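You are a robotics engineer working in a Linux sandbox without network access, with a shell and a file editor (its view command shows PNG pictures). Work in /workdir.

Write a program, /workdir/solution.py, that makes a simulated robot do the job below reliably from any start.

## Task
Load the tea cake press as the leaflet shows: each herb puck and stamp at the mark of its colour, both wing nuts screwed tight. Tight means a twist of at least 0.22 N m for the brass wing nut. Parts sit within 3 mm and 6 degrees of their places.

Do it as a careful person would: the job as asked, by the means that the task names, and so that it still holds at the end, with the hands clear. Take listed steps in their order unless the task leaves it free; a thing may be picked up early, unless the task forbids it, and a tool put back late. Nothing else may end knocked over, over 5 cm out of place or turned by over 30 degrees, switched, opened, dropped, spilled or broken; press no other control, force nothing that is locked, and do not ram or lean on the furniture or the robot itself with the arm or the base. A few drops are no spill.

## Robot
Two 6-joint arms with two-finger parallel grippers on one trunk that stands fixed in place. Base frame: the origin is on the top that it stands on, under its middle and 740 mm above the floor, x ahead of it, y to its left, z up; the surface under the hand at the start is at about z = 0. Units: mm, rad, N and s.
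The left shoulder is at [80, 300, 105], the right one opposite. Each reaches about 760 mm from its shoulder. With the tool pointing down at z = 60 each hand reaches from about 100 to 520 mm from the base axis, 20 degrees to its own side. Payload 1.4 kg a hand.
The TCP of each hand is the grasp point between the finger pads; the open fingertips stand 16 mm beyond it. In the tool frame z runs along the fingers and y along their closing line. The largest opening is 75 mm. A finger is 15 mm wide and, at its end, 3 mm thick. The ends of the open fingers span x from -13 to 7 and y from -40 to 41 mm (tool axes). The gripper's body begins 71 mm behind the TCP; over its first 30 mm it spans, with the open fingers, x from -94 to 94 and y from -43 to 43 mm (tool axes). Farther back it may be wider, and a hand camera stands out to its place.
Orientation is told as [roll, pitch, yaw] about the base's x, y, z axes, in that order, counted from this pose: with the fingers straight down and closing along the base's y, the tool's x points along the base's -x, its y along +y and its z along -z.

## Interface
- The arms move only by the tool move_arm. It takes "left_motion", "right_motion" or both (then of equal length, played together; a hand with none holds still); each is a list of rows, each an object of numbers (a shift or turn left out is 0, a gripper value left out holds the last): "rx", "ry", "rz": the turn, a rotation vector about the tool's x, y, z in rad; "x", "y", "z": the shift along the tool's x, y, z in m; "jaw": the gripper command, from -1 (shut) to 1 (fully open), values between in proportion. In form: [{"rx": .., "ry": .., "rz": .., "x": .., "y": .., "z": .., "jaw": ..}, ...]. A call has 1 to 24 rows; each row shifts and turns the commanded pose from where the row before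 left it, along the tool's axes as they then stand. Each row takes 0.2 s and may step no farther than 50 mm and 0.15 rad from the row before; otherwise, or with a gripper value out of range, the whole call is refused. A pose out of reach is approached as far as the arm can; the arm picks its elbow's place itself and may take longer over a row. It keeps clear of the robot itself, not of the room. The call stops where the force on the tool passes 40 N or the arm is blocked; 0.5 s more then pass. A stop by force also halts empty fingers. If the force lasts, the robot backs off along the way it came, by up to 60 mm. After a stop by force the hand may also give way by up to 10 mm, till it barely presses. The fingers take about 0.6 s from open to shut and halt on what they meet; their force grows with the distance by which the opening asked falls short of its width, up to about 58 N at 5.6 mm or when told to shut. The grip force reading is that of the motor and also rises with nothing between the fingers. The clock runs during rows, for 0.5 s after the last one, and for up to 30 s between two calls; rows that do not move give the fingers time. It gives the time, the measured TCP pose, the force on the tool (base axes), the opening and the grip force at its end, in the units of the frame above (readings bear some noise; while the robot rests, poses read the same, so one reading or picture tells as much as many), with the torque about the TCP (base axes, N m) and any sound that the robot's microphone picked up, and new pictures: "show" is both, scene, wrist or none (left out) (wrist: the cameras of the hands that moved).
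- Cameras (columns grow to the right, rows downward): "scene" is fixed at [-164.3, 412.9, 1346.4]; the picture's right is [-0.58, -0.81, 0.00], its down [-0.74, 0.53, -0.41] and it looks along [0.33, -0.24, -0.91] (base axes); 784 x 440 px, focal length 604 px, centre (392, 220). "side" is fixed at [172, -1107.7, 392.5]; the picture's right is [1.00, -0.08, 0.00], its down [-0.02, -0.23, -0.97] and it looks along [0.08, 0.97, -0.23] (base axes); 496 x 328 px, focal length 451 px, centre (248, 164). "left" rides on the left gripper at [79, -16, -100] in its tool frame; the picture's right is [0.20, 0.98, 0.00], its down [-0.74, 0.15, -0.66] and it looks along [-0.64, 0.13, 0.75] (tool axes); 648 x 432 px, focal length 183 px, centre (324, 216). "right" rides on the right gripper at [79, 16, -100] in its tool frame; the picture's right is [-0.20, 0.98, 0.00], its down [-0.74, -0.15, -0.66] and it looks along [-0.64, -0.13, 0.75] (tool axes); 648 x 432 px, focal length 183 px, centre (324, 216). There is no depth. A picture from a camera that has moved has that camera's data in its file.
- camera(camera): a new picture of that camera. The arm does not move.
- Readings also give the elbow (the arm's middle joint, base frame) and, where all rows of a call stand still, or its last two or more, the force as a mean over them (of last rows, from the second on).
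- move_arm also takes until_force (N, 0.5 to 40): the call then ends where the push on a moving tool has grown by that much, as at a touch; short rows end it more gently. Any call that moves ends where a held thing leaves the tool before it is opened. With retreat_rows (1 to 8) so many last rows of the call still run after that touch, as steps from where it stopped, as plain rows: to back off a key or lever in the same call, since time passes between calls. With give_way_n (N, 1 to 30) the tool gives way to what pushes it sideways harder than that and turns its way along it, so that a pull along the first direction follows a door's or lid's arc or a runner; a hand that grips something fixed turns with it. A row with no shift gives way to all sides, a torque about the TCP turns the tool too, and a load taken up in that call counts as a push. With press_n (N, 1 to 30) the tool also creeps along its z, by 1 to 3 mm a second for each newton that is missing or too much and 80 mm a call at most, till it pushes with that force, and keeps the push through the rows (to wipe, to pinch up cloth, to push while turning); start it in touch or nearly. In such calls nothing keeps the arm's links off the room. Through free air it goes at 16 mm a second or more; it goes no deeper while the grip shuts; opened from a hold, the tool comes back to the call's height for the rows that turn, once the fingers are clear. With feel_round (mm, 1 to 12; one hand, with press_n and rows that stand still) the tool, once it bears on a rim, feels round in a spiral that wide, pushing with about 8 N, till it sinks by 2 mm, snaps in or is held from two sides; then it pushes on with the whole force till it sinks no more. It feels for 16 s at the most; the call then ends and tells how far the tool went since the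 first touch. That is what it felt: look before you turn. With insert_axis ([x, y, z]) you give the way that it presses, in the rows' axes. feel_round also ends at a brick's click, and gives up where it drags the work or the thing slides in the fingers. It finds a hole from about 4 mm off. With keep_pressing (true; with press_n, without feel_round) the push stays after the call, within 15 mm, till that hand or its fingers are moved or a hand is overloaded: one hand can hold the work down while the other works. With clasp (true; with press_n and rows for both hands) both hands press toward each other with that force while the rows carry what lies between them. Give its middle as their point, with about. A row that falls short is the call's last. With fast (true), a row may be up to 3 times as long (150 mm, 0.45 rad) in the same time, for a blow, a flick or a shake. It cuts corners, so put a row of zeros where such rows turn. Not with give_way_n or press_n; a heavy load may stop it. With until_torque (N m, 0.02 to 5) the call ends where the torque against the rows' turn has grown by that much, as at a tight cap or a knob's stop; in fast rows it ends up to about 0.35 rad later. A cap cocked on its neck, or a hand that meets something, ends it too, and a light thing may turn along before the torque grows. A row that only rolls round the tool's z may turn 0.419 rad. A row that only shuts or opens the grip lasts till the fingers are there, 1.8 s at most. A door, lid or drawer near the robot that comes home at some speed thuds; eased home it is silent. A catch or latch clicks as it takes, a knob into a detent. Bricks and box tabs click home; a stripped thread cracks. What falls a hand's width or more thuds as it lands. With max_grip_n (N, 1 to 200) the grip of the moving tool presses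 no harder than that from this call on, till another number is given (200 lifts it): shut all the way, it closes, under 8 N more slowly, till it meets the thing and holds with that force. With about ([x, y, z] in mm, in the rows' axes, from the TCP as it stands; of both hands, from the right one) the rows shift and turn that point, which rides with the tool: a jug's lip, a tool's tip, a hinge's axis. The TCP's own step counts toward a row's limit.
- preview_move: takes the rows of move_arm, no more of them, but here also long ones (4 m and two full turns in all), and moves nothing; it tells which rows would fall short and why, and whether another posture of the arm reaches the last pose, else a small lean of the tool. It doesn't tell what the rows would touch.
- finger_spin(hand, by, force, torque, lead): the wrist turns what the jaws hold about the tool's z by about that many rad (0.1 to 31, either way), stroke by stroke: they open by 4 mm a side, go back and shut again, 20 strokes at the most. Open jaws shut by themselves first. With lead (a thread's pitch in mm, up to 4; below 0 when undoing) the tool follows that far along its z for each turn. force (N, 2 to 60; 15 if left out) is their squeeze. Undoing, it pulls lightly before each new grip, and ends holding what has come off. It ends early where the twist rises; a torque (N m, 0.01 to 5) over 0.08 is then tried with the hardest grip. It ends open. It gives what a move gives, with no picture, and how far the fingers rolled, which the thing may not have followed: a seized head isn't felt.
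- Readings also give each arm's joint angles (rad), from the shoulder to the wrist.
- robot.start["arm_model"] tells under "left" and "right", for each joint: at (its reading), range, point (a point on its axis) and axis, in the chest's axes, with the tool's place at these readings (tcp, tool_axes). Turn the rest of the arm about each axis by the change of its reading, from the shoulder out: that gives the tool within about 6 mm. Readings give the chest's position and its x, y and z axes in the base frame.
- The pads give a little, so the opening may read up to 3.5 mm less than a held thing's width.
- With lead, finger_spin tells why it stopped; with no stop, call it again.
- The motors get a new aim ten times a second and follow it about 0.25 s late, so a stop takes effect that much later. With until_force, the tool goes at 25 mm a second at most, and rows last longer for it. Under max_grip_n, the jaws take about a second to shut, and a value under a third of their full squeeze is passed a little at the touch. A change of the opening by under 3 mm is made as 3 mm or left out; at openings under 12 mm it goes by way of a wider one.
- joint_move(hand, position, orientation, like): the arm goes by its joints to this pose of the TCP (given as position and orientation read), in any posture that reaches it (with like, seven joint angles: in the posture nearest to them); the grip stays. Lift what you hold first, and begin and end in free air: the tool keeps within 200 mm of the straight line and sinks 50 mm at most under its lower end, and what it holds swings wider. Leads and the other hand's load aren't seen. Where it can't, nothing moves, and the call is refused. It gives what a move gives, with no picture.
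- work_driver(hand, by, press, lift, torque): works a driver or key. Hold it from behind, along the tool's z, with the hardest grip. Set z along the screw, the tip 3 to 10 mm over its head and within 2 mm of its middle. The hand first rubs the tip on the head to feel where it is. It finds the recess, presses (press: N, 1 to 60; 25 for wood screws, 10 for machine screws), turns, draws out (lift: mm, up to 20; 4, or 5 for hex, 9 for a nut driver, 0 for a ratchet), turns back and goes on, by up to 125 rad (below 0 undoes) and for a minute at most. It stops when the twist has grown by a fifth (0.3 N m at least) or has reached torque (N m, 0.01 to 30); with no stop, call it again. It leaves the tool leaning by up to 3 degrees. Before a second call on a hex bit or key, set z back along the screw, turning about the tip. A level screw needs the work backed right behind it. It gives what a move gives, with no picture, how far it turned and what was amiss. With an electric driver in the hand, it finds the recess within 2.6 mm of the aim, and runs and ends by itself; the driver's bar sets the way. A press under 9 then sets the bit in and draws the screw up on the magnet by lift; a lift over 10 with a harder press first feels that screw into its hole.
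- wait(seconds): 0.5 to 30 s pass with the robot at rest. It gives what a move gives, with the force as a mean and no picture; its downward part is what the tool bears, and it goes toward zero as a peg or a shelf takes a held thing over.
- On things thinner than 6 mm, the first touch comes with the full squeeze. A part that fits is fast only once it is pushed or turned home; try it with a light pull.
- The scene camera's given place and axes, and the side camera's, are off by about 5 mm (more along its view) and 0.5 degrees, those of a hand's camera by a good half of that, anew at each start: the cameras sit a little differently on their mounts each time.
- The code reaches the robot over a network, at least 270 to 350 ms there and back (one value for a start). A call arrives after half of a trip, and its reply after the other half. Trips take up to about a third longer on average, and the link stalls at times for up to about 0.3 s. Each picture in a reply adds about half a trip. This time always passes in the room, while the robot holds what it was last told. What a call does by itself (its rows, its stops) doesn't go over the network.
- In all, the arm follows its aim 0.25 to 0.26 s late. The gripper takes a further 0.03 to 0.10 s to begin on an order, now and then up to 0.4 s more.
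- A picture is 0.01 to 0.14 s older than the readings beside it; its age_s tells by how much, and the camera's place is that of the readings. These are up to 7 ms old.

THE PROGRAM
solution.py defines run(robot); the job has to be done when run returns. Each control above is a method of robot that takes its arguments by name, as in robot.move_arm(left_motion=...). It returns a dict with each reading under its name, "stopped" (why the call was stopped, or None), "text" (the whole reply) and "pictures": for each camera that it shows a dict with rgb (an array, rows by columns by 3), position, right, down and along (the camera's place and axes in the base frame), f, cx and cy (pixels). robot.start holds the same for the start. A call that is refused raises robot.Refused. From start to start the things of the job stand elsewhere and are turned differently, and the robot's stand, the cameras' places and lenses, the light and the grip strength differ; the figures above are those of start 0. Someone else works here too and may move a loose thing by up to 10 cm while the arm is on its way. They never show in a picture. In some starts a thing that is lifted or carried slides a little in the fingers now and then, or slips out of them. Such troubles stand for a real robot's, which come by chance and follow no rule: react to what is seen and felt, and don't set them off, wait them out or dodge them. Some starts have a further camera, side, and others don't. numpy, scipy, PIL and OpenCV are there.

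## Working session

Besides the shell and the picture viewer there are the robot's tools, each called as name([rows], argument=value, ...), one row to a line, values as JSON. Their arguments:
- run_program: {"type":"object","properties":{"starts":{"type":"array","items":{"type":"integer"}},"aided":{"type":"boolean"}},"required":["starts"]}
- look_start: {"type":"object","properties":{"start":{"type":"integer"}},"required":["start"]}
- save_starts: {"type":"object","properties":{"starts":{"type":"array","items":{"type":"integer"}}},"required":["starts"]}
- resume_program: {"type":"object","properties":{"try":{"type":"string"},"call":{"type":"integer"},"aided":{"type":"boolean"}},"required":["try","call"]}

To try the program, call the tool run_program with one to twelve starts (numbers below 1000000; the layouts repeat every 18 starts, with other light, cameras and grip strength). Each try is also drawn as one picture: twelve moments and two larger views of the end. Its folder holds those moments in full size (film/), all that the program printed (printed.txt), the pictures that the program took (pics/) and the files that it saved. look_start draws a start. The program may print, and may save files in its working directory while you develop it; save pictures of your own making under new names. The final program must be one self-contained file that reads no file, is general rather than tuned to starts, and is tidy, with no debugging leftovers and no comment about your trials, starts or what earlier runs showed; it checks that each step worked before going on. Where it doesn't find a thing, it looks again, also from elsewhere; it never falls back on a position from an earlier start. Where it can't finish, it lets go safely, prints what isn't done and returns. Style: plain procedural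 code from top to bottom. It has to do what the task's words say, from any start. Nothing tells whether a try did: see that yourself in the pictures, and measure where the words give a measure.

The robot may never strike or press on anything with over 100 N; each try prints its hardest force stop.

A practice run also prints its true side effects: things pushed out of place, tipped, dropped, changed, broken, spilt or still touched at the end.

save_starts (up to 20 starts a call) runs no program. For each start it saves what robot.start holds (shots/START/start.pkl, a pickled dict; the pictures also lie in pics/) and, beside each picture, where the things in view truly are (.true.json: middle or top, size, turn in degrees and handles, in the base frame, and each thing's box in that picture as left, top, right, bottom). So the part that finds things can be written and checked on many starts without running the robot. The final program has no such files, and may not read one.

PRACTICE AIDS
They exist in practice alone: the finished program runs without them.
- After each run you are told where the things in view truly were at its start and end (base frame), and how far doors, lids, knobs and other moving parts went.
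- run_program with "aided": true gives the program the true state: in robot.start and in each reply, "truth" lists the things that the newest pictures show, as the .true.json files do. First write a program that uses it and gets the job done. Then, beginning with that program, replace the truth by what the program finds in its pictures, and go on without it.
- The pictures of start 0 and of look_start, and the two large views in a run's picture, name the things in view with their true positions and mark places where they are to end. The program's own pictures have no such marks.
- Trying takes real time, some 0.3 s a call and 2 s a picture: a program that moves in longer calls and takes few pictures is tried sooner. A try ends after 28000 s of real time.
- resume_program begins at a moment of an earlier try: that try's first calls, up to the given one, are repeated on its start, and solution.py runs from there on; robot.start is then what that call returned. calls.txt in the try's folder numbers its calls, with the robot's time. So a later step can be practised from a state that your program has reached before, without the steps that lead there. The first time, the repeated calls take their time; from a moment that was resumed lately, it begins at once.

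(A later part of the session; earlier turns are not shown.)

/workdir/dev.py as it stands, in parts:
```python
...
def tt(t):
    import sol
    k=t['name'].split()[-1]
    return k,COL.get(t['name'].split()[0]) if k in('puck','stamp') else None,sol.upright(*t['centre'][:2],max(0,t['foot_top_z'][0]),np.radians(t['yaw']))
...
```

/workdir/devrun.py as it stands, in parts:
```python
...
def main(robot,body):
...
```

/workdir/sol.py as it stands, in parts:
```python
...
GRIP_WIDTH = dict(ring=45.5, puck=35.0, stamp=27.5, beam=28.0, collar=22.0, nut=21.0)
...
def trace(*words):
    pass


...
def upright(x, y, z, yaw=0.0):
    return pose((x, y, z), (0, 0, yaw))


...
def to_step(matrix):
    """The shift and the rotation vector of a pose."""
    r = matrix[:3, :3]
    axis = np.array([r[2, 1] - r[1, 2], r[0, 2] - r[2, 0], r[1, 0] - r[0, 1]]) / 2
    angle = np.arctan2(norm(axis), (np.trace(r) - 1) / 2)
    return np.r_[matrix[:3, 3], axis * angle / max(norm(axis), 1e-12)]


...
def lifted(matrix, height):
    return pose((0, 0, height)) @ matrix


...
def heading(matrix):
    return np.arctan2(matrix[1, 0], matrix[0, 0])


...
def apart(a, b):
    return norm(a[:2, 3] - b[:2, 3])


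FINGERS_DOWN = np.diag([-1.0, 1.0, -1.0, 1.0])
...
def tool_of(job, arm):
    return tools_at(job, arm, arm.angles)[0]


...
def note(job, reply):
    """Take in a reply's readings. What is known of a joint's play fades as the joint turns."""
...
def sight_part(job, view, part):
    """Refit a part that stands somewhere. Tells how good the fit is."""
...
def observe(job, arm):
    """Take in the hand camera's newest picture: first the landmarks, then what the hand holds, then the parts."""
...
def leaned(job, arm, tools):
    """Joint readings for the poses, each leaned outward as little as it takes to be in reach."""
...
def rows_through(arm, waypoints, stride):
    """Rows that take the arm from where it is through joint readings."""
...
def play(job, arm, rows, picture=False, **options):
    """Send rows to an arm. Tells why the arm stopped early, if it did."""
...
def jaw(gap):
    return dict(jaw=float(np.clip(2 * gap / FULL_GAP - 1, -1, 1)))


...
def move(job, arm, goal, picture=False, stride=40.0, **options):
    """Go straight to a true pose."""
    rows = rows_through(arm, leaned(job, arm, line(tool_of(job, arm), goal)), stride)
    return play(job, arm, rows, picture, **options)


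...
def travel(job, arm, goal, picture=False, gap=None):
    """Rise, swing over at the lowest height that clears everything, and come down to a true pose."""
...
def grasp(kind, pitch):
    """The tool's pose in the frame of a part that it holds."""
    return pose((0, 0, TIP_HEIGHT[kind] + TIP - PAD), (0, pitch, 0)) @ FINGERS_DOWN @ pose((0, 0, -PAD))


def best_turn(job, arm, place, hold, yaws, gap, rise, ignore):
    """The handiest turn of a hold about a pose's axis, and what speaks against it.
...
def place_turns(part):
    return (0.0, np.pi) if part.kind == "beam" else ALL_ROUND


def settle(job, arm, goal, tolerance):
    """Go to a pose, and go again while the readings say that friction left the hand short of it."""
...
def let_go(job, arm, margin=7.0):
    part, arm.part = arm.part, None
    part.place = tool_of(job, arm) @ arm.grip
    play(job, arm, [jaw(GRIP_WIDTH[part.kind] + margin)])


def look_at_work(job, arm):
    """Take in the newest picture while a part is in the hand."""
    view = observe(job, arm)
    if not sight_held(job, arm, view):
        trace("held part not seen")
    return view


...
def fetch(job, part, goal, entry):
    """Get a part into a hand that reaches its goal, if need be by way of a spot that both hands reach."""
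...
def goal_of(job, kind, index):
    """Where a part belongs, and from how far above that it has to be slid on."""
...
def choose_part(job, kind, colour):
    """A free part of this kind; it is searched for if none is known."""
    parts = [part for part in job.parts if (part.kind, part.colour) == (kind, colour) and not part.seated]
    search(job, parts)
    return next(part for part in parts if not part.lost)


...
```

```bash
cd /workdir; grep -v "candidate\| part \| landmark " runs/008_start1/trace.txt | sed -n '/STEP puck 0/,/STEP puck 1/p' | cut -c1-190; grep -v "candidate\| part \| landmark " runs/008_start1/trace.txt | tail -22 | cut -c1-190
```

```text
44 STEP puck 0
44 plans [np.float64(13.8), np.float64(inf)]
45 > move_arm left 14  [305.5 338.6 61.6] F [-0.3 -1.1 0.5] Mz 0.05 gap 52.10 0.00 
46 > move_arm left 2  [304.8 339.6 41.2] F [-0.5 -0.3 0.7] Mz 0.02 gap 52.10 0.00 
47 > move_arm left 1  [304.8 341.1 27.6] F [-0.2 -0.6 1.4] Mz 0.01 gap 52.10 0.20 
48 > move_arm left 1 {'max_grip_n': 6} [304.9 341.4 27.2] F [0.9 0.2 0.3] Mz -0.01 gap 32.10 8.70 
48 gripped puck 32.10 [0.0 0.3 1.1 | -0.1 0.5 -0.2]
49 > move_arm left 2  [304.6 341.5 46.1] F [1.5 0.4 -0.9] Mz -0.02 gap 32.10 8.80 
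49 put 30.00 13.80
50 > move_arm left 24  [366.9 143.5 90.6] F [2.9 -1.8 1.1] Mz 0.03 gap 32.10 8.30 
51 > move_arm left 1  [366.6 143.3 90.3] F [0.6 -0.2 -0.4] Mz -0.02 gap 32.10 8.10 
51 held puck 0.52 0.53 0.90 0.58 [0.0 0.3 -0.3 | -0.1 0.1 -0.0] [0.9 0.5 -1.4 | -0.0 1.1 -0.1]
51 ERR [0.3 -1.9 42.6 | -0.4 0.2 -0.1]
51 TRUTH [-54.2 -2.6 69.0] 1 [317.0, 130.0] -160.00
52 > move_arm left 2  [367.8 142.0 80.5] F [-1.1 -0.1 0.8] Mz 0.00 gap 32.10 8.40 
52 held puck 0.64 0.50 0.89 0.56 [0.2 -0.1 -0.2 | -0.0 0.2 -0.1] [-9.8 -2.0 10.4 | 0.4 -6.7 -0.1]
52 ERR [0.4 -0.4 32.7 | 0.1 0.4 -0.1]
52 TRUTH [-55.7 -1.0 59.0] 1 [317.0, 130.0] -160.00
53 > move_arm left 4  [368.2 142.0 68.8] F [2.0 -2.5 7.8] Mz 0.05 gap 32.10 8.30 
53 held puck 0.17 0.17 0.89 0.24 [-0.1 0.0 -0.1 | 0.0 -0.0 -0.0] [0.2 0.1 -0.4 | -0.0 -2.3 0.0]
53 ERR [0.9 0.4 21.7 | 0.2 0.1 -0.2]
53 TRUTH [-55.4 -0.1 48.0] 2 [317.0, 130.0] -160.00
54 > move_arm left 1  [368.7 141.9 69.9] F [-0.4 -0.2 0.2] Mz -0.02 gap 42.10 0.10 
55 > move_arm left 2  [368.4 141.2 94.6] F [0.3 -0.6 0.2] Mz 0.00 gap 42.10 0.00 
55 SEATED 0.00
55 TRUTH [-55.0 0.9 24.0] 0 [317.0, 130.0] -160.00
55 STEP puck 1
147 > move_arm left 2  [309.8 -168.0 49.7] F [-3.6 6.1 -1.2] Mz 0.03 gap 39.80 0.10 
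148 > move_arm left 1  [309.2 -168.2 34.9] F [3.2 -4.4 0.8] Mz -0.01 gap 39.80 0.10 
149 > move_arm left 1 {'max_grip_n': 40} [309.5 -168.3 36.2] F [0.8 -0.9 0.9] Mz -0.01 gap 20.60 38.70 
149 gripped collar 20.60 [-1.9 0.2 -1.4 | 0.0 -0.0 -0.3]
150 > move_arm left 2  [309.4 -168.1 56.0] F [-0.4 1.8 -1.4] Mz 0.02 gap 20.60 38.50 
150 put 80.00 0.32
151 > move_arm left 21  [221.6 93.5 157.1] F [-1.0 0.0 1.3] Mz 0.01 gap 20.60 38.20 
151 held collar 0.40 0.41 1.00 0.62 [0.9 0.0 0.8 | 0.0 -0.0 -0.0] [1.1 0.0 0.8 | 0.0 -0.5 -0.0]
151 ERR [-0.5 1.5 40.8 | 0.8 -0.3 0.2]
151 TRUTH [100.2 -2.4 134.0] 0 [317.0, 130.0] -160.00
152 > move_arm left 2  [219.8 92.5 146.6] F [-0.6 -0.7 0.1] Mz 0.02 gap 20.60 38.50 
152 held collar 0.23 0.16 0.97 0.62 [-0.0 -0.1 0.1 | -0.0 -0.2 0.0] [-1.8 -0.4 2.6 | -0.0 -6.5 0.1]
152 ERR [0.1 -0.5 30.3 | -0.1 -0.0 0.2]
152 TRUTH [101.5 -1.8 123.0] 1 [317.0, 130.0] -160.00
153 > move_arm left 9  [220.2 92.3 114.9] F [0.5 0.6 1.8] Mz 0.03 gap 20.60 38.40 
153 held collar 0.22 0.35 0.96 0.37 [0.8 0.1 -0.4 | -0.0 -6.9 0.0] [0.8 0.1 -0.4 | -0.0 -6.9 0.0]
153 ERR [0.9 0.2 -1.6 | -0.1 -6.9 -0.1]
153 TRUTH [101.5 -1.8 92.0] 1 [317.0, 130.0] -160.00
154 > move_arm left 1  [219.9 92.4 114.3] F [0.7 -0.8 1.9] Mz -0.01 gap 28.60 0.10 
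155 > move_arm left 2  [221.0 92.8 143.6] F [-1.5 0.5 -1.2] Mz 0.06 gap 28.60 0.10 
155 SEATED 0.65
155 TRUTH [101.5 -1.8 92.0] 0 [317.0, 130.0] -160.00
```

View /workdir/runs/008_start1/film.png

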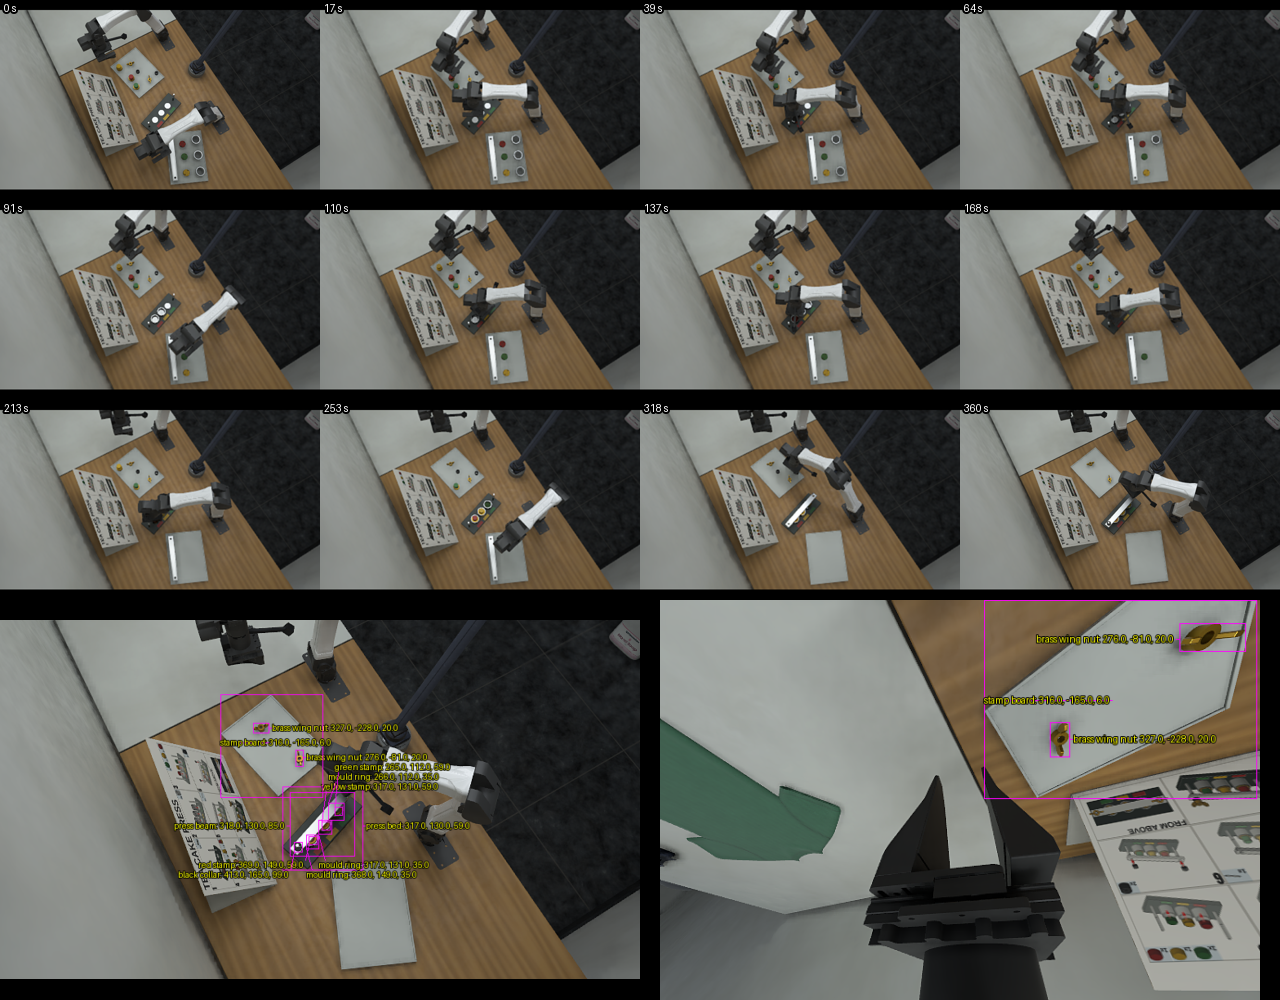

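```bash
cd /workdir; cat t_model.py; cat > solution.py <<'EOF'
import sys
sys.path.insert(0,'/workdir')
import devrun,sol,dev
from sol import *
def truth(job,kind,index):
    T=[dev.tt(t)+(t,) for t in job.reply.get('truth',[])]
    b=[t for t in T if t[0]=='bed']
    if b:
        g=inv(job.bed.place)@goal_of(job,kind,index)[0]
        for t in T:
            if t[0]==kind and apart(t[2],b[0][2]@g)<25: sol.trace('TRUTH',(inv(b[0][2])@t[2])[:3,3],t[3]['tilt'],t[3]['yaw'],b[0][3]['centre'][:2],b[0][3]['yaw'],t[3])
def body(job):
    index=1
    part=choose_part(job,'nut',None)
    goal,entry=goal_of(job,'nut',index)
    arm=fetch(job,part,goal,entry)
    G=lambda: goal_of(job,part.kind,index)[0]
    yaw,cost=best_turn(job,arm,goal,inv(arm.grip),place_turns(part),GRIP_WIDTH[part.kind]+7,entry+8,[part])
    sol.trace('put',np.degrees(yaw),cost,to_step(inv(FINGERS_DOWN)@arm.grip))
    tool=lambda h: lifted(G()@upright(0,0,0,yaw),h)@inv(arm.grip)
    def look():
        v=look_at_work(job,arm)
        e=to_step(inv(G()@upright(0,0,0,yaw))@tool_of(job,arm)@arm.grip); sol.trace('ERR',e); truth(job,part.kind,index); return e
    travel(job,arm,tool(entry+14),picture=True); look()
    for h in (6,4,4,4):
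        move(job,arm,tool(entry+h),picture=True)
        if norm(look()[:2])<.5: break
    for h in (1,-2,-5):
        move(job,arm,tool(entry+h),picture=True,stride=3); look()
    r=job.robot.finger_spin(hand=arm.hand,by=6.0,force=20,torque=0.3,lead=1.5); note(job,r); print(r['text'])
    arm.part=None
    play(job,arm,[],picture=True); truth(job,'nut',index)
def run(robot): devrun.main(robot,body)
EOF
echo "008_start1 155" > resume.txt
```

```text
import sys,time,sol,os
from sol import *
from dev import *
from scipy.optimize import least_squares
TR={'002_start0':[(353,119,-90),(302,434,-81),(300,-171,-86)],'004_start7':[(311,202,18),(309,467,-81),(318,-66,-98)],'004_start11':[(171,103,179),(251,371,-101),(237,-133,-98)],'004_start14':[(235,133,95),(270,452,-76),(248,-153,-88)]}
def collect(name):
    sol.PLAY_SPREAD=np.radians([1,.7,.7,1,1,1]); T=TR[name]; M=[]
    L=loadlog(f'runs/{name}/log.pkl'); job=make_job(SimpleNamespace(start=L[0]))
    for l,t in zip(job.landmarks,T):
        set_landmark(job,l,upright(t[0],t[1],0,np.radians(t[2]))); job.doubt[l.slot,l.slot]=np.square([.3,.3,.003])
    dirs=[np.zeros(6),np.zeros(6)]
    for i,r in enumerate(L):
        prev=[a.angles for a in job.arms]; note(job,r)
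        for k,(arm,q0) in enumerate(zip(job.arms,prev)):
            d=arm.angles-q0; dirs[k]=np.where(np.abs(d)>.004,np.sign(d),dirs[k])
            if arm.hand in r['pictures']:
                v=hand_view(job,arm)
                if i<1: learn_mount(job,arm,v)
                if i==0: continue
                for l in sorted(job.landmarks,key=lambda l:apart(l.place,tool_of(job,arm))):
                    if apart(l.place,tool_of(job,arm))<260 and shown(v,l)>.4:
                        if sight_landmark(job,arm,v,l):
                            f=fit_thing(v,l.kind,None,l.place,[3,3,3,.02,.02,.02],l)
                            if f.support>.8: M.append((k,int((l.slot[0]-36)/3),arm.angles.copy(),dirs[k].copy(),f.pose,f.information*.3))
    return job.arms,[mount_of(job,a) for a in job.arms],M
if not os.path.exists('v/meas.pkl'): pickle.dump({n:collect(n) for n in TR},open('v/meas.pkl','wb'))
D=pickle.load(open('v/meas.pkl','rb'))
GR=dict(off=(6,.04),base=(3,8),btilt=(2,.01),scale=(6,.02),back=(6,.004),tool=(3,3),sag=(3,.02),link=(2,3),mrot=(3,.005))
def run(groups,verbose=False):
    tot=0;n=0;out=[]
    for name,(arms,mounts,M) in D.items():
        idx={};c=0
        for g in groups: idx[g]=slice(c,c+GR[g][0]); c+=GR[g][0]
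        sig=np.concatenate([np.full(*GR[g]) for g in groups]); sig=np.r_[sig,sig,np.tile([.4,.4,.006],3)]
        def res(x):
            R=[]
            for k,l,q,d,P,I in M:
                p=x[k*c:(k+1)*c]; G=lambda g:p[idx[g]] if g in idx else np.zeros(GR[g][0])
                arm=arms[k]; T0,J=forward(arm,q)
                qq=q+G('off')+G('scale')*(q-[0,.2,1.6,1.3,1.57,0])+G('back')*d
                qq[1:4]+=G('sag')*J[0,2,1:4]/300
                T=forward(arm,qq)[0][0]; 
                u=np.array([np.cos(q[0]),-np.sin(q[0]),0]);T[:3,3]+=G('link')[0]*u+G('link')[1]*np.cross([0,0,1],u)
                T=arm.foot@from_step(np.r_[G('base'),G('btilt'),0])@inv(arm.foot)@T@pose(G('tool'))@mounts[k]@pose(rotation=G('mrot'))
                t=np.array(TR[name][l])*[1,1,np.pi/180]+x[2*c+3*l:2*c+3*l+3]
                e=to_step(inv(P)@inv(T)@upright(t[0],t[1],0,t[2]))
                C=inv(I)+np.diag(np.square([.4,.4,.4,.002,.002,.002]))
                R.append(np.linalg.solve(np.linalg.cholesky(C),e))
            return np.r_[np.concatenate(R),x/sig]
        s=least_squares(res,np.zeros(len(sig)),x_scale=sig,max_nfev=6)
        out.append('%.0f/%d'%(2*s.cost,6*len(M)))
        if verbose:
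            for k in (0,1): print(name,k,{g:np.round(s.x[k*c:(k+1)*c][idx[g]]*(57.3 if GR[g][1]<1 else 1),2).tolist() for g in groups})
    print(groups,out)
if __name__=='__main__':
    for g in (['off'],['off','base'],['off','base','btilt'],['off','base','back'],['off','base','scale'],['off','base','sag'],['off','base','link'],['off','base','tool'],['off','base','mrot'],['off','scale']): run(g)
    run(['off','base','btilt','back','sag','link','tool'],True)
```

resume_program(try="008_start1", call=155, aided=true)

```text
start 1: the program ran to its end; ended at 467 s after 13 calls; force stops 0; side effects: none; picture: runs/009_start1/film.png
truly, at the start (base frame, mm): press bed middle [317.0, 130.0, 59.0], turned -160.0 degrees; mould ring middle [298.0, 506.0, 25.0], turned -114.0 degrees; hawthorn puck middle [304.0, 339.0, 16.0], turned 67.0 degrees; red stamp middle [366.0, -141.0, 27.0], turned 35.0 degrees; mould ring middle [265.0, 430.0, 25.0], turned -114.0 degrees; chrysanthemum puck middle [363.0, 477.0, 16.0], turned -114.0 degrees; yellow stamp middle [398.0, -237.0, 27.0], turned -37.0 degrees; mould ring middle [231.0, 354.0, 25.0], turned -114.0 degrees; mint puck middle [330.0, 402.0, 16.0], turned -114.0 degrees; green stamp middle [366.0, -80.0, 27.0], turned -145.0 degrees; press beam middle [386.0, 376.0, 15.0], turned -114.0 degrees; black collar middle [220.0, -98.0, 15.0], turned 153.0 degrees; black collar middle [313.0, -162.0, 15.0], turned 63.0 degrees; brass wing nut middle [276.0, -81.0, 20.0], turned 73.0 degrees; brass wing nut middle [327.0, -228.0, 20.0], turned 169.0 degrees; mould board middle [320.0, 406.0, 6.0], turned -114.0 degrees
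truly, at the end (base frame, mm): press bed middle [317.0, 130.0, 59.0], turned -160.0 degrees; mould ring middle [317.0, 131.0, 35.0], turned 82.0 degrees; hawthorn puck middle [369.0, 148.0, 32.0], turned -72.0 degrees; red stamp middle [369.0, 149.0, 59.0], turned 63.0 degrees; mould ring middle [368.0, 149.0, 35.0], turned 100.0 degrees; chrysanthemum puck middle [317.0, 130.0, 32.0], turned -100.0 degrees; yellow stamp middle [317.0, 131.0, 59.0], turned 25.0 degrees; mould ring middle [266.0, 112.0, 35.0], turned -119.0 degrees; mint puck middle [265.0, 111.0, 32.0], turned -117.0 degrees; green stamp middle [265.0, 112.0, 59.0], turned 114.0 degrees; press beam middle [318.0, 130.0, 85.0], turned -160.0 degrees; black collar middle [413.0, 165.0, 99.0], turned 158.0 degrees; black collar middle [221.0, 97.0, 99.0], turned 44.0 degrees; brass wing nut middle [221.0, 96.0, 125.0], turned -136.0 degrees; brass wing nut middle [327.0, -228.0, 20.0], turned 169.0 degrees; stamp board middle [316.0, -165.0, 6.0], turned -78.0 degrees
clock: 465.2
left_position: [227.2, 88.2, 133.8]
left_orientation: [0.111, -0.061, -2.054]
left_wrist_force: [-0.1, 0.7, -1.7]
left_mean force: [0.55, -0.35, -0.05]
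left_moment: [-0.04, 0.05, 0.04]
left_finger_gap: 75.0
left_grasp_force: 0.1
left_joint angles: [1.045, -0.045, 0.0, 1.833, 1.227, 1.58, -1.005]
left_elbow: [64.0, 292.9, 368.9]
right_position: [247.5, -351.4, 170.9]
right_orientation: [0.005, 0.016, -0.216]
right_wrist_force: [-0.8, -0.5, -0.3]
right_mean force: [0.07, 0.12, -0.07]
right_moment: [-0.01, 0.03, -0.03]
right_finger_gap: 34.2
right_grasp_force: 0.0
right_joint angles: [-0.262, -0.101, 0.0, 1.742, 1.517, 1.567, -0.045]
right_elbow: [54.2, -298.1, 368.2]
chest position: [0.0, 0.1, 105.0]
chest axes: [[1.0, 0.0, 0.0], [0.0, 1.0, 0.0], [0.0, 0.0, 1.0]]
fingers rolled: 4.276
strokes: 5
calls 168 pics 9 real 125 s clock 466.2
```

```bash
cd /workdir; grep -v "candidate\| part \| landmark " runs/009_start1/trace.txt | cut -c1-330; ls runs/009_start1/pics; cat runs/009_start1/calls.txt | tail -5
```

```text
155 plans [np.float64(2.4), np.float64(3.0)]
156 > move_arm left 12  [270.5 -89.0 74.5] F [2.0 -3.8 0.5] Mz 0.02 gap 38.60 0.00 
157 > move_arm left 2  [273.2 -88.4 57.6] F [-0.6 0.8 -0.3] Mz -0.01 gap 38.60 0.00 
158 > move_arm left 2  [273.2 -88.5 35.6] F [-0.7 -0.6 0.7] Mz -0.03 gap 38.60 0.10 
159 > move_arm left 1  [273.0 -88.9 32.8] F [-2.8 5.8 -1.3] Mz 0.02 gap 38.60 0.10 
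160 > move_arm left 1 {'max_grip_n': 40} [273.0 -88.8 32.4] F [0.0 0.9 0.8] Mz -0.01 gap 18.90 34.90 
160 gripped nut 18.90 [0.0 0.4 0.7 | -0.1 0.3 -0.1]
161 > move_arm left 2  [273.6 -88.7 51.6] F [3.4 -5.7 -0.1] Mz 0.03 gap 18.90 34.80 
161 put 110.00 1.89 [-1.0 0.0 -18.7 | 0.0 6.5 0.0]
162 > move_arm left 17  [219.6 92.6 154.2] F [1.1 -1.4 1.2] Mz -0.02 gap 18.80 34.40 
162 held nut 0.36 0.35 1.00 0.65 [0.7 -0.1 0.2 | -0.2 0.0 -0.5] [0.8 -0.1 0.1 | -0.5 -0.0 -0.6]
162 ERR [-0.4 0.4 27.0 | -0.0 -0.1 -0.6]
162 TRUTH [100.9 -0.5 132.0] 1 129.00 [317.0, 130.0] -160.00 {'name': 'brass wing nut', 'centre': [222.0, 96.0, 145.0], 'size': [48.0, 19.0, 24.0], 'yaw': 129.0, 'tilt': 1, 'foot_top_z': [132.0, 157.0]}
163 > move_arm left 2  [218.8 92.1 144.2] F [0.7 -1.9 0.0] Mz 0.01 gap 18.80 34.70 
163 held nut 0.41 0.40 1.00 0.66 [0.0 -0.1 0.0 | -0.2 -0.2 0.1] [0.1 -0.2 -0.0 | -0.5 -0.3 0.0]
163 ERR [-0.4 -0.1 17.3 | -0.3 -0.1 0.3]
163 TRUTH [100.9 -0.5 123.0] 1 130.00 [317.0, 130.0] -160.00 {'name': 'brass wing nut', 'centre': [222.0, 96.0, 135.0], 'size': [48.0, 19.0, 24.0], 'yaw': 130.0, 'tilt': 1, 'foot_top_z': [123.0, 147.0]}
164 > move_arm left 3  [219.2 91.9 139.2] F [-0.2 0.2 0.5] Mz 0.01 gap 18.80 34.60 
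164 held nut 0.48 0.46 1.00 0.65 [0.1 -0.0 -0.1 | -0.2 0.1 0.1] [0.3 0.0 -0.2 | -0.6 0.1 -0.5]
164 ERR [0.3 1.0 12.2 | -0.2 0.1 0.6]
164 TRUTH [100.0 -0.2 118.0] 1 130.00 [317.0, 130.0] -160.00 {'name': 'brass wing nut', 'centre': [223.0, 96.0, 130.0], 'size': [48.0, 19.0, 24.0], 'yaw': 130.0, 'tilt': 1, 'foot_top_z': [118.0, 142.0]}
165 > move_arm left 3  [217.9 91.3 136.8] F [0.2 -0.4 -0.3] Mz -0.02 gap 18.80 35.00 
165 held nut 0.57 0.56 1.00 0.65 [0.0 -0.0 -0.0 | -0.1 -0.0 -0.0] [0.1 -0.0 -0.1 | -0.2 -0.1 -0.1]
165 ERR [-0.3 -0.2 9.8 | -0.6 -0.1 0.2]
165 TRUTH [100.9 -0.5 115.0] 1 130.00 [317.0, 130.0] -160.00 {'name': 'brass wing nut', 'centre': [222.0, 96.0, 127.0], 'size': [48.0, 19.0, 24.0], 'yaw': 130.0, 'tilt': 1, 'foot_top_z': [115.0, 140.0]}
166 > move_arm left 3  [217.4 91.6 135.5] F [1.4 -1.3 10.9] Mz 0.00 gap 18.80 34.50 
166 held nut 0.55 0.55 1.00 0.65 [-0.1 -0.0 0.0 | -0.1 0.2 0.0] [-0.7 -0.2 0.4 | -0.3 0.8 0.0]
166 ERR [-0.7 -0.3 8.8 | 0.0 0.1 -0.3]
166 TRUTH [101.8 -0.9 115.0] 0 129.00 [317.0, 130.0] -160.00 {'name': 'brass wing nut', 'centre': [221.0, 96.0, 127.0], 'size': [48.0, 19.0, 24.0], 'yaw': 129.0, 'tilt': 0, 'foot_top_z': [115.0, 139.0]}
167 > finger_spin left 0 {'by': 6.0, 'force': 20, 'torque': 0.3, 'lead': 1.5} [227.2 88.2 133.8] F [-0.1 0.7 -1.7] Mz 0.04 gap 75.00 0.10 
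168 > move_arm left 1  [227.2 88.2 133.8] F [0.5 0.3 -0.5] Mz 0.04 gap 75.00 0.00 
168 TRUTH [101.8 -0.9 113.0] 0 -136.00 [317.0, 130.0] -160.00 {'name': 'brass wing nut', 'centre': [221.0, 96.0, 125.0], 'size': [48.0, 19.0, 24.0], 'yaw': -136.0, 'tilt': 0, 'foot_top_z': [113.0, 137.0]}
193_left.json
193_left.png
194_left.json
194_left.png
195_left.json
195_left.png
200_left.json
200_left.png
202_left.json
202_left.png
203_left.json
203_left.png
204_left.json
204_left.png
205_left.json
205_left.png
208_left.json
208_left.png
164 378.7 s move_arm
165 380.5 s move_arm
166 382.2 s move_arm
167 465.2 s finger_spin
168 466.2 s move_arm
```

View /workdir/runs/009_start1/film.png

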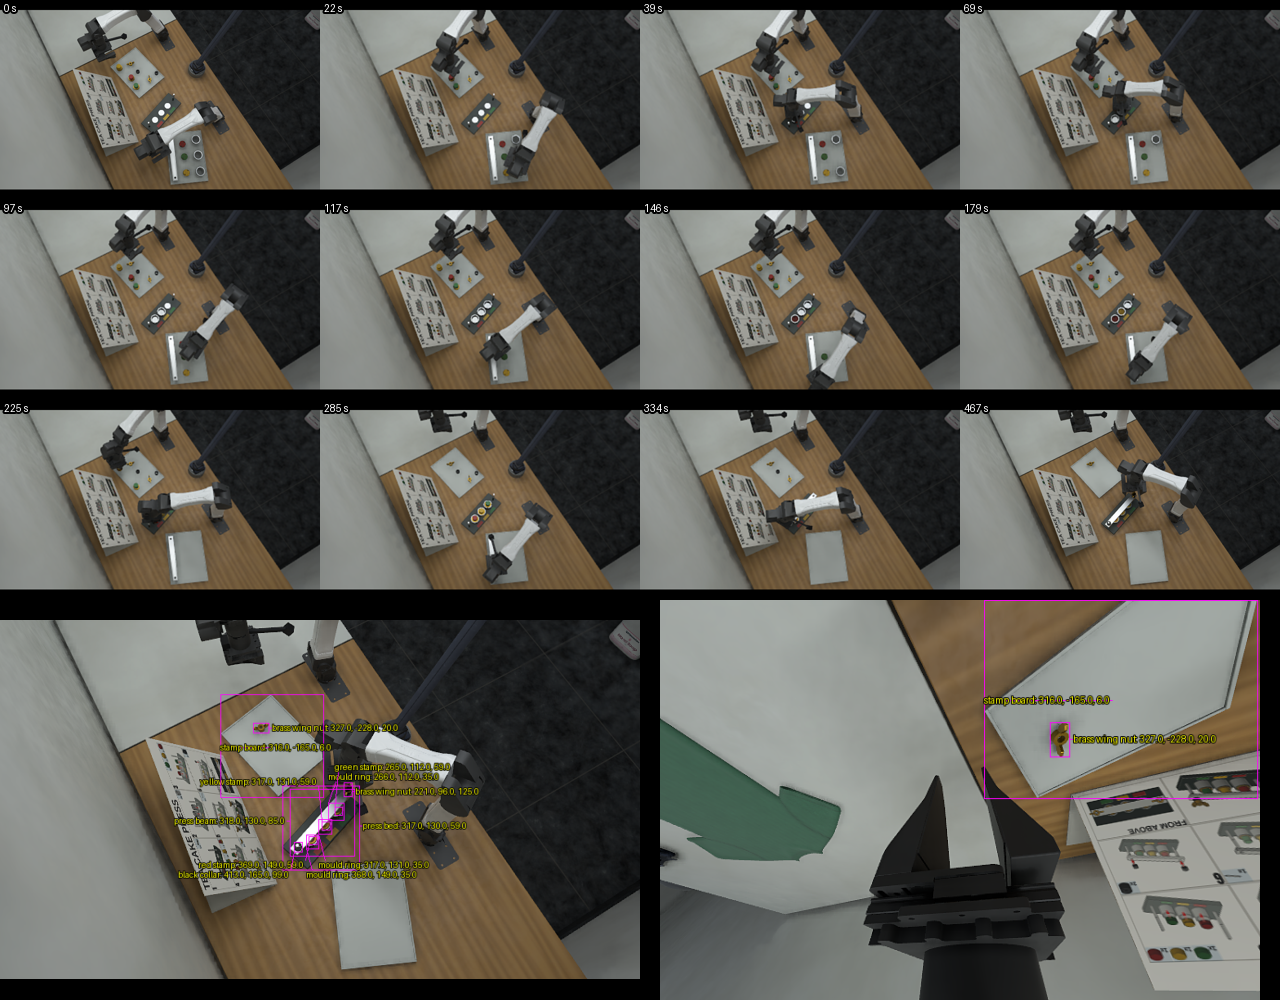

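```bash
cd /workdir; cat > solution.py <<'EOF'
import sys
sys.path.insert(0,'/workdir')
import devrun,sol,dev
from sol import *
def truth(job,kind,index):
    T=[dev.tt(t)+(t,) for t in job.reply.get('truth',[])]
    b=[t for t in T if t[0]=='bed']
    if b:
        g=inv(job.bed.place)@goal_of(job,kind,index)[0]
        for t in T:
            if t[0]==kind and apart(t[2],b[0][2]@g)<25: sol.trace('TRUTH',(inv(b[0][2])@t[2])[:3,3],t[3]['tilt'],t[3]['yaw'],b[0][3]['centre'][:2],b[0][3]['yaw'])
def swing(job,arm,axis,angle,lead,step=0.135):
    tool=tool_of(job,arm); n=int(abs(angle)/step)+1
    tools=np.array([axis@upright(0,0,lead*a/(2*np.pi),a)@inv(axis)@tool for a in np.linspace(0,angle,n+1)[1:]])
    return rows_through(arm,leaned(job,arm,tools),45)
def body(job):
    index=1; arm=job.arms[0]; part=arm.part
    def axis(): 
        p=part.place; return upright(*p[:3,3],heading(p))
    part.place=tool_of(job,arm)@arm.grip
    for k in range(9):
        room=arm.angles[5]+1.6
        sol.trace('stroke',k,room,heading(tool_of(job,arm))*57.3)
        start=tool_of(job,arm)
        for part_angle in (room/2,room/2):
            st=play(job,arm,swing(job,arm,axis(),-part_angle,2.5)+[{},{}],until_torque=0.25)
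            sol.trace('M',np.array(job.reply['left_moment'])*100,job.reply.get('left_mean force'),heading(tool_of(job,arm))*57.3,(tool_of(job,arm)@arm.grip)[:3,3],st)
            if st: break
        if st:
            print(job.reply['text']); play(job,arm,[],picture=True); truth(job,'nut',index); look_at_work(job,arm); return
        let_go(job,arm,40); part.seated=True
        p=axis()
        goal=p@upright(0,0,0,np.pi)@grasp('nut',-0.24)
        play(job,arm,swing(job,arm,p,np.pi,0),picture=True)
        v=observe(job,arm); sol.trace('Q',sight_part(job,v,part),(inv(job.bed.place)@part.place)[:3,3],heading(part.place)*57.3); truth(job,'nut',index)
        p=axis(); goal=p@upright(0,0,0,np.pi)@grasp('nut',-0.24)
        settle(job,arm,goal,0.8)
        play(job,arm,[jaw(0)],max_grip_n=20)
        part.place=p@upright(0,0,0,np.pi)
        arm.part,arm.grip=part,inv(tool_of(job,arm))@part.place
def run(robot): devrun.main(robot,body)
EOF
echo "009_start1 166" > resume.txt
```

```text
(no output)
```

resume_program(try="009_start1", call=166, aided=true)

```text
start 1: the program ran to its end; ended at 566 s after 64 calls; force stops 0; side effects: press nut is still touched; picture: runs/010_start1/film.png
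truly, at the start (base frame, mm): press bed middle [317.0, 130.0, 59.0], turned -160.0 degrees; mould ring middle [298.0, 506.0, 25.0], turned -114.0 degrees; hawthorn puck middle [304.0, 339.0, 16.0], turned 67.0 degrees; red stamp middle [366.0, -141.0, 27.0], turned 35.0 degrees; mould ring middle [265.0, 430.0, 25.0], turned -114.0 degrees; chrysanthemum puck middle [363.0, 477.0, 16.0], turned -114.0 degrees; yellow stamp middle [398.0, -237.0, 27.0], turned -37.0 degrees; mould ring middle [231.0, 354.0, 25.0], turned -114.0 degrees; mint puck middle [330.0, 402.0, 16.0], turned -114.0 degrees; green stamp middle [366.0, -80.0, 27.0], turned -145.0 degrees; press beam middle [386.0, 376.0, 15.0], turned -114.0 degrees; black collar middle [220.0, -98.0, 15.0], turned 153.0 degrees; black collar middle [313.0, -162.0, 15.0], turned 63.0 degrees; brass wing nut middle [276.0, -81.0, 20.0], turned 73.0 degrees; brass wing nut middle [327.0, -228.0, 20.0], turned 169.0 degrees; mould board middle [320.0, 406.0, 6.0], turned -114.0 degrees
truly, at the end (base frame, mm): press bed middle [317.0, 130.0, 59.0], turned -160.0 degrees; mould ring middle [317.0, 131.0, 35.0], turned 82.0 degrees; red stamp middle [369.0, 149.0, 59.0], turned 63.0 degrees; mould ring middle [368.0, 149.0, 35.0], turned 100.0 degrees; yellow stamp middle [317.0, 131.0, 59.0], turned 25.0 degrees; mould ring middle [266.0, 112.0, 35.0], turned -119.0 degrees; green stamp middle [265.0, 112.0, 59.0], turned 114.0 degrees; press beam middle [318.0, 130.0, 85.0], turned -160.0 degrees; black collar middle [413.0, 165.0, 99.0], turned 158.0 degrees; black collar middle [221.0, 97.0, 99.0], turned 44.0 degrees; brass wing nut middle [221.0, 96.0, 120.0], turned 39.0 degrees; brass wing nut middle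 [327.0, -228.0, 20.0], turned 169.0 degrees; stamp board middle [316.0, -165.0, 6.0], turned -78.0 degrees; mould board middle [320.0, 406.0, 6.0], turned -114.0 degrees; press leaflet middle [582.0, -9.0, 133.0], turned -95.0 degrees
calls 230 pics 10 real 231 s clock 565.4
```

```bash
cd /workdir; grep -v "candidate\| landmark " runs/010_start1/trace.txt | cut -c1-230
```

```text
166 stroke 0 1.61 130.15
167 > move_arm left 8 {'until_torque': 0.25} [219.7 91.3 137.0] F [0.3 -1.2 16.0] Mz 0.09 gap 18.80 34.90 
167 M [-5.0 17.0 9.0] [-0.58, -0.39, 16.97] 84.50 [225.9 102.6 118.2] None
168 > move_arm left 8 {'until_torque': 0.25} [221.6 89.8 136.6] F [-2.8 0.6 16.1] Mz 0.08 gap 18.90 34.40 
168 M [12.0 15.0 8.0] [-2.18, -0.11, 15.7] 37.92 [227.3 102.7 117.3] None
169 > move_arm left 1  [220.9 89.3 132.3] F [-0.5 -1.6 0.5] Mz 0.00 gap 60.80 0.10 
170 > move_arm left 24  [220.1 89.0 132.0] F [-2.3 2.1 -1.5] Mz -0.01 gap 60.80 0.00 
171 > move_arm left 1  [220.3 89.0 132.0] F [-1.2 1.0 -0.9] Mz -0.02 gap 60.80 0.00 
171 part nut None 0.64 1.00 1.00 [1.9 -0.1 -1.5 | -0.3 0.5 -0.1]
171 Q 0.64 [102.1 0.4 115.8] -142.38
171 TRUTH [101.8 -0.9 114.0] 0 37.00 [317.0, 130.0] -160.00
172 > move_arm left 1  [215.6 88.4 136.0] F [0.6 -1.6 2.3] Mz -0.02 gap 60.80 0.00 
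173 > move_arm left 1 {'max_grip_n': 20} [216.1 88.3 136.2] F [0.7 -2.1 0.8] Mz 0.00 gap 19.10 16.30 
173 stroke 1 3.13 -142.20
174 > move_arm left 14 {'until_torque': 0.25} [218.6 91.8 136.4] F [-0.2 -1.4 0.9] Mz 0.11 gap 19.10 17.00 
174 M [2.0 -8.0 11.0] [-0.26, -0.5, 1.7] 128.39 [226.0 101.3 115.6] None
175 > move_arm left 14 {'until_torque': 0.25} [221.4 89.2 135.6] F [0.8 -1.5 1.6] Mz 0.06 gap 19.10 17.20 
175 M [3.0 0.0 6.0] [-0.83, 0.34, 0.94] 38.36 [225.2 101.1 115.1] None
176 > move_arm left 1  [221.8 89.4 135.6] F [0.6 0.1 -0.6] Mz 0.02 gap 60.80 0.10 
177 > move_arm left 24  [215.5 87.5 135.3] F [-1.3 2.0 -1.4] Mz -0.05 gap 60.80 0.10 
178 > move_arm left 1  [215.5 87.4 135.4] F [-1.5 1.2 -0.7] Mz -0.01 gap 60.80 0.10 
178 part nut None 0.53 1.00 1.00 [0.1 0.3 -0.2 | 0.3 0.3 0.6]
178 Q 0.53 [102.8 1.0 114.9] -141.29
178 TRUTH [101.8 -0.9 113.0] 0 -141.00 [317.0, 130.0] -160.00
179 > move_arm left 1  [215.3 88.1 135.5] F [-0.2 0.7 -0.9] Mz -0.02 gap 60.80 0.10 
180 > move_arm left 1 {'max_grip_n': 20} [216.0 88.3 135.4] F [-0.2 -0.7 1.0] Mz 0.01 gap 19.10 16.70 
180 stroke 2 3.16 -141.13
181 > move_arm left 14 {'until_torque': 0.25} [218.0 92.0 135.6] F [1.7 -1.2 2.7] Mz 0.04 gap 19.10 16.70 
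181 M [8.0 0.0 4.0] [0.75, -1.9, 1.84] 128.71 [224.4 102.0 114.7] None
182 > move_arm left 14 {'until_torque': 0.25} [221.5 89.1 134.4] F [-0.5 1.5 1.3] Mz 0.02 gap 19.10 16.70 
182 M [-3.0 1.0 2.0] [-0.73, 1.4, 1.98] 38.23 [225.7 102.0 113.8] None
183 > move_arm left 1  [221.5 88.1 133.9] F [0.3 -1.7 0.9] Mz 0.02 gap 61.20 0.00 
184 > move_arm left 24  [217.7 90.2 133.2] F [1.8 -1.5 1.0] Mz -0.03 gap 61.20 0.10 
185 > move_arm left 1  [217.7 90.1 133.2] F [0.6 -0.3 0.7] Mz 0.00 gap 61.20 0.00 
185 part nut None 0.60 1.00 1.00 [0.0 0.5 0.3 | 0.3 -0.6 0.6]
185 Q 0.60 [101.9 0.5 114.1] -141.35
185 TRUTH [101.8 -0.9 113.0] 0 39.00 [317.0, 130.0] -160.00
186 > move_arm left 1  [216.8 88.8 135.2] F [-0.5 2.0 -0.5] Mz -0.05 gap 61.20 0.20 
187 > move_arm left 1 {'max_grip_n': 20} [216.8 88.8 135.2] F [1.5 -1.4 1.6] Mz 0.01 gap 19.10 16.40 
187 stroke 3 3.15 -141.15
188 > move_arm left 14 {'until_torque': 0.25} [218.2 90.3 135.3] F [1.2 -0.9 2.0] Mz 0.06 gap 19.10 15.90 
188 M [0.0 14.0 6.0] [0.69, -0.74, 2.01] 129.03 [225.0 100.1 113.7] None
189 > move_arm left 14 {'until_torque': 0.25} [220.9 89.5 134.4] F [-0.4 1.7 0.3] Mz 0.01 gap 19.10 16.70 
189 M [-2.0 -2.0 1.0] [-1.24, 0.69, -0.03] 38.21 [224.7 101.8 113.2] None
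190 > move_arm left 1  [220.7 90.9 133.5] F [1.7 -1.7 1.1] Mz 0.03 gap 61.00 0.10 
191 > move_arm left 24  [216.1 87.9 134.0] F [1.4 -2.3 1.8] Mz 0.00 gap 61.00 0.10 
192 > move_arm left 1  [216.0 87.9 134.0] F [0.6 -1.4 1.1] Mz 0.01 gap 61.00 0.00 
192 part nut None 0.50 1.00 1.00 [-0.4 1.1 0.3 | 0.1 1.0 0.6]
192 Q 0.50 [102.3 0.7 113.5] -141.37
192 TRUTH [101.8 -0.9 112.0] 0 -142.00 [317.0, 130.0] -160.00
193 > move_arm left 1  [216.2 87.8 134.0] F [-0.9 1.2 -1.8] Mz 0.00 gap 61.00 0.10 
194 > move_arm left 1 {'max_grip_n': 20} [216.4 88.2 134.1] F [0.4 0.2 0.5] Mz -0.01 gap 19.10 16.30 
194 stroke 4 3.15 -141.45
195 > move_arm left 14 {'until_torque': 0.25} [218.6 91.7 134.1] F [0.9 -1.7 1.6] Mz 0.05 gap 19.10 17.00 
195 M [16.0 5.0 5.0] [1.04, -2.62, 1.88] 128.86 [225.4 101.4 113.1] None
196 > move_arm left 14 {'until_torque': 0.25} [221.3 89.4 133.1] F [-1.1 1.0 -0.4] Mz 0.03 gap 19.10 16.60 
196 M [-3.0 -3.0 3.0] [-1.13, 0.79, -0.08] 38.64 [225.0 101.8 112.6] None
197 > move_arm left 1  [221.0 88.9 133.1] F [-0.3 2.2 -0.8] Mz 0.03 gap 60.90 0.10 
198 > move_arm left 24  [216.6 88.4 132.5] F [-0.9 3.0 -2.1] Mz -0.03 gap 60.90 0.00 
199 > move_arm left 1  [216.6 88.4 132.5] F [-1.2 1.5 0.2] Mz 0.01 gap 60.90 0.10 
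199 part nut None 0.57 1.00 1.00 [-0.1 0.8 -0.3 | 0.7 0.7 0.4]
199 Q 0.57 [102.4 0.7 112.3] -140.98
199 TRUTH [101.8 -0.9 111.0] 0 39.00 [317.0, 130.0] -160.00
200 > move_arm left 1  [216.6 88.2 133.3] F [1.7 -2.0 0.7] Mz -0.05 gap 60.90 0.00 
201 > move_arm left 1 {'max_grip_n': 20} [216.3 88.2 133.5] F [-0.2 0.2 -0.1] Mz 0.01 gap 19.10 16.20 
201 stroke 5 3.16 -140.76
202 > move_arm left 14 {'until_torque': 0.25} [218.5 91.3 133.3] F [-0.5 1.5 1.4] Mz 0.02 gap 19.10 16.80 
202 M [-1.0 0.0 2.0] [-1.57, 0.97, 0.8] 129.14 [225.3 101.0 111.7] None
203 > move_arm left 14 {'until_torque': 0.25} [220.7 88.9 132.5] F [-1.5 1.1 0.2] Mz 0.06 gap 19.10 16.50 
203 M [-11.0 0.0 6.0] [-1.24, 1.29, 0.11] 38.35 [224.3 101.1 111.3] None
204 > move_arm left 1  [221.6 89.5 132.8] F [0.6 -0.6 -0.2] Mz 0.03 gap 60.60 0.00 
205 > move_arm left 24  [213.1 87.8 132.2] F [-1.4 1.8 -0.8] Mz -0.05 gap 60.60 0.00 
206 > move_arm left 1  [213.2 87.8 132.2] F [-0.5 0.7 -0.3] Mz -0.02 gap 60.60 0.00 
206 part nut None 0.53 1.00 1.00 [-0.3 0.5 0.6 | 0.4 0.2 0.7]
206 Q 0.53 [103.2 0.7 112.0] -141.19
206 TRUTH [101.8 -0.9 110.0] 0 -141.00 [317.0, 130.0] -160.00
207 > move_arm left 1  [215.8 88.2 132.5] F [0.0 0.7 1.2] Mz -0.01 gap 60.60 0.00 
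208 > move_arm left 1 {'max_grip_n': 20} [215.9 87.9 132.9] F [0.3 0.2 -0.9] Mz 0.04 gap 19.10 17.30 
208 stroke 6 3.16 -140.82
209 > move_arm left 14 {'until_torque': 0.25} [218.6 91.8 133.1] F [0.5 -2.1 2.3] Mz 0.07 gap 19.10 17.60 
209 M [13.0 3.0 7.0] [0.77, -1.94, 1.58] 128.85 [225.4 101.9 111.8] None
210 > move_arm left 14 {'until_torque': 0.25} [221.1 88.8 131.8] F [-1.3 2.0 1.1] Mz 0.01 gap 19.10 17.10 
210 M [-9.0 -4.0 1.0] [-1.9, 2.18, 0.84] 38.65 [225.2 101.3 110.9] None
211 > move_arm left 1  [221.8 87.7 131.9] F [-1.2 0.5 -1.0] Mz -0.01 gap 60.60 0.10 
212 > move_arm left 24  [214.9 89.1 131.4] F [0.3 -0.1 -0.3] Mz -0.03 gap 60.60 0.10 
213 > move_arm left 1  [214.9 89.0 131.4] F [-1.2 0.6 -1.5] Mz 0.00 gap 60.60 0.10 
213 part nut None 0.62 1.00 1.00 [0.1 0.2 0.3 | 0.8 -0.4 0.8]
213 Q 0.62 [102.7 0.7 111.2] -141.05
213 TRUTH [101.8 -0.9 110.0] 0 39.00 [317.0, 130.0] -160.00
214 > move_arm left 1  [216.4 87.6 131.9] F [-1.5 2.5 -2.1] Mz -0.01 gap 60.60 0.20 
215 > move_arm left 1 {'max_grip_n': 20} [216.1 87.9 131.7] F [-0.5 -0.3 0.0] Mz -0.01 gap 19.10 16.80 
215 stroke 7 3.16 -141.05
216 > move_arm left 14 {'until_torque': 0.25} [218.2 91.2 131.9] F [-0.8 0.1 -0.5] Mz 0.05 gap 19.10 16.70 
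216 M [-7.0 -6.0 5.0] [-1.6, 1.39, 0.31] 129.02 [225.2 101.2 111.1] None
217 > move_arm left 14 {'until_torque': 0.25} [221.4 89.1 131.2] F [-1.0 1.2 -0.7] Mz 0.05 gap 19.10 16.60 
217 M [5.0 4.0 5.0] [-1.44, 1.52, 0.03] 38.71 [225.3 101.3 110.7] None
218 > move_arm left 1  [221.8 88.5 131.0] F [0.2 0.1 -1.5] Mz 0.03 gap 60.80 0.10 
219 > move_arm left 24  [216.1 88.9 130.9] F [-1.5 2.0 -1.0] Mz -0.04 gap 60.80 0.10 
220 > move_arm left 1  [216.2 88.9 131.0] F [0.3 1.7 -0.8] Mz 0.01 gap 60.80 0.00 
220 part nut None 0.61 1.00 1.00 [0.1 0.1 -0.6 | 0.3 -0.1 0.2]
220 Q 0.61 [102.7 0.6 110.2] -141.04
220 TRUTH [101.8 -0.9 109.0] 0 -141.00 [317.0, 130.0] -160.00
221 > move_arm left 1  [216.9 88.0 131.4] F [-0.4 0.1 -0.4] Mz 0.01 gap 60.80 0.00 
222 > move_arm left 1  [216.0 88.1 130.2] F [1.6 -0.1 0.4] Mz -0.02 gap 60.80 0.00 
223 > move_arm left 1 {'max_grip_n': 20} [216.4 88.1 130.5] F [0.4 -1.3 0.5] Mz 0.00 gap 19.10 16.30 
223 stroke 8 3.17 -140.54
224 > move_arm left 14 {'until_torque': 0.25} [218.3 91.5 130.9] F [-2.0 1.3 -0.4] Mz 0.08 gap 19.10 16.50 
224 M [-3.0 -8.0 8.0] [-0.98, 1.05, -0.09] 128.73 [225.1 101.7 110.2] None
225 > move_arm left 14 {'until_torque': 0.25} [221.5 89.2 129.4] F [-1.2 1.8 -1.2] Mz 0.02 gap 19.10 17.00 
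225 M [-3.0 -1.0 2.0] [-1.58, 1.83, 0.21] 38.28 [225.7 101.5 109.1] None
226 > move_arm left 1  [220.6 88.4 129.6] F [-0.6 2.0 -1.7] Mz 0.03 gap 60.70 0.10 
227 > move_arm left 24  [218.4 88.8 129.3] F [0.5 -1.2 -0.2] Mz -0.04 gap 60.70 0.00 
228 > move_arm left 1  [218.2 88.9 129.2] F [-1.2 0.2 -0.6] Mz -0.03 gap 60.70 0.10 
228 part nut None 0.63 1.00 1.00 [0.4 -0.1 0.4 | -0.0 -0.1 0.8]
228 Q 0.63 [102.6 0.4 109.5] -141.39
228 TRUTH [101.8 -0.9 108.0] 0 39.00 [317.0, 130.0] -160.00
229 > move_arm left 1  [216.5 88.3 130.0] F [0.5 -0.4 0.1] Mz -0.04 gap 60.70 0.10 
230 > move_arm left 1 {'max_grip_n': 20} [216.6 88.3 130.3] F [0.8 -0.2 -0.2] Mz -0.04 gap 19.10 17.10 
```

```bash
cd /workdir; python - <<'EOF'
s=open('solution.py').read()
a=s.index("def body(job):")
s=s[:a]+'''def body(job):
    index=1; arm=job.arms[0]; part=arm.part
    def axis(): 
        p=part.place; return upright(*p[:3,3],heading(p))
    part.place=tool_of(job,arm)@arm.grip
    def M(st): sol.trace('M',np.array(job.reply['left_moment'])*100,job.reply.get('left_mean force'),heading(tool_of(job,arm))*57.3,arm.angles[5]*57.3,st)
    play(job,arm,[jaw(0)],max_grip_n=45)
    for k in range(9):
        room=arm.angles[5]+1.6
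        st=play(job,arm,swing(job,arm,axis(),-room,1.5),until_torque=0.15); M(st)
        if st:
            print(job.reply['text'][-300:])
            for j in range(16):
                play(job,arm,[],picture=True); truth(job,'nut',index); M(None)
                st=play(job,arm,swing(job,arm,axis(),-0.07,0)); M(st)
                if st or 'crack' in job.reply['text'] or abs(job.reply['left_moment'][2])>1.6: print(job.reply['text'][-300:]); break
            play(job,arm,[],picture=True); truth(job,'nut',index)
            return
        let_go(job,arm,40); part.seated=True
        p=axis()
        play(job,arm,swing(job,arm,p,np.pi,0),picture=True)
        v=observe(job,arm); sol.trace('Q',sight_part(job,v,part),(inv(job.bed.place)@part.place)[:3,3],heading(part.place)*57.3); truth(job,'nut',index)
        p=axis(); goal=p@upright(0,0,0,np.pi)@grasp('nut',-0.24)
        settle(job,arm,goal,0.8)
        play(job,arm,[jaw(0)],max_grip_n=45)
        part.place=p@upright(0,0,0,np.pi)
        arm.part,arm.grip=part,inv(tool_of(job,arm))@part.place
def run(robot): devrun.main(robot,body)
'''
open('solution.py','w').write(s)
EOF
echo "010_start1 230" > resume.txt
```

```text
(no output)
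```

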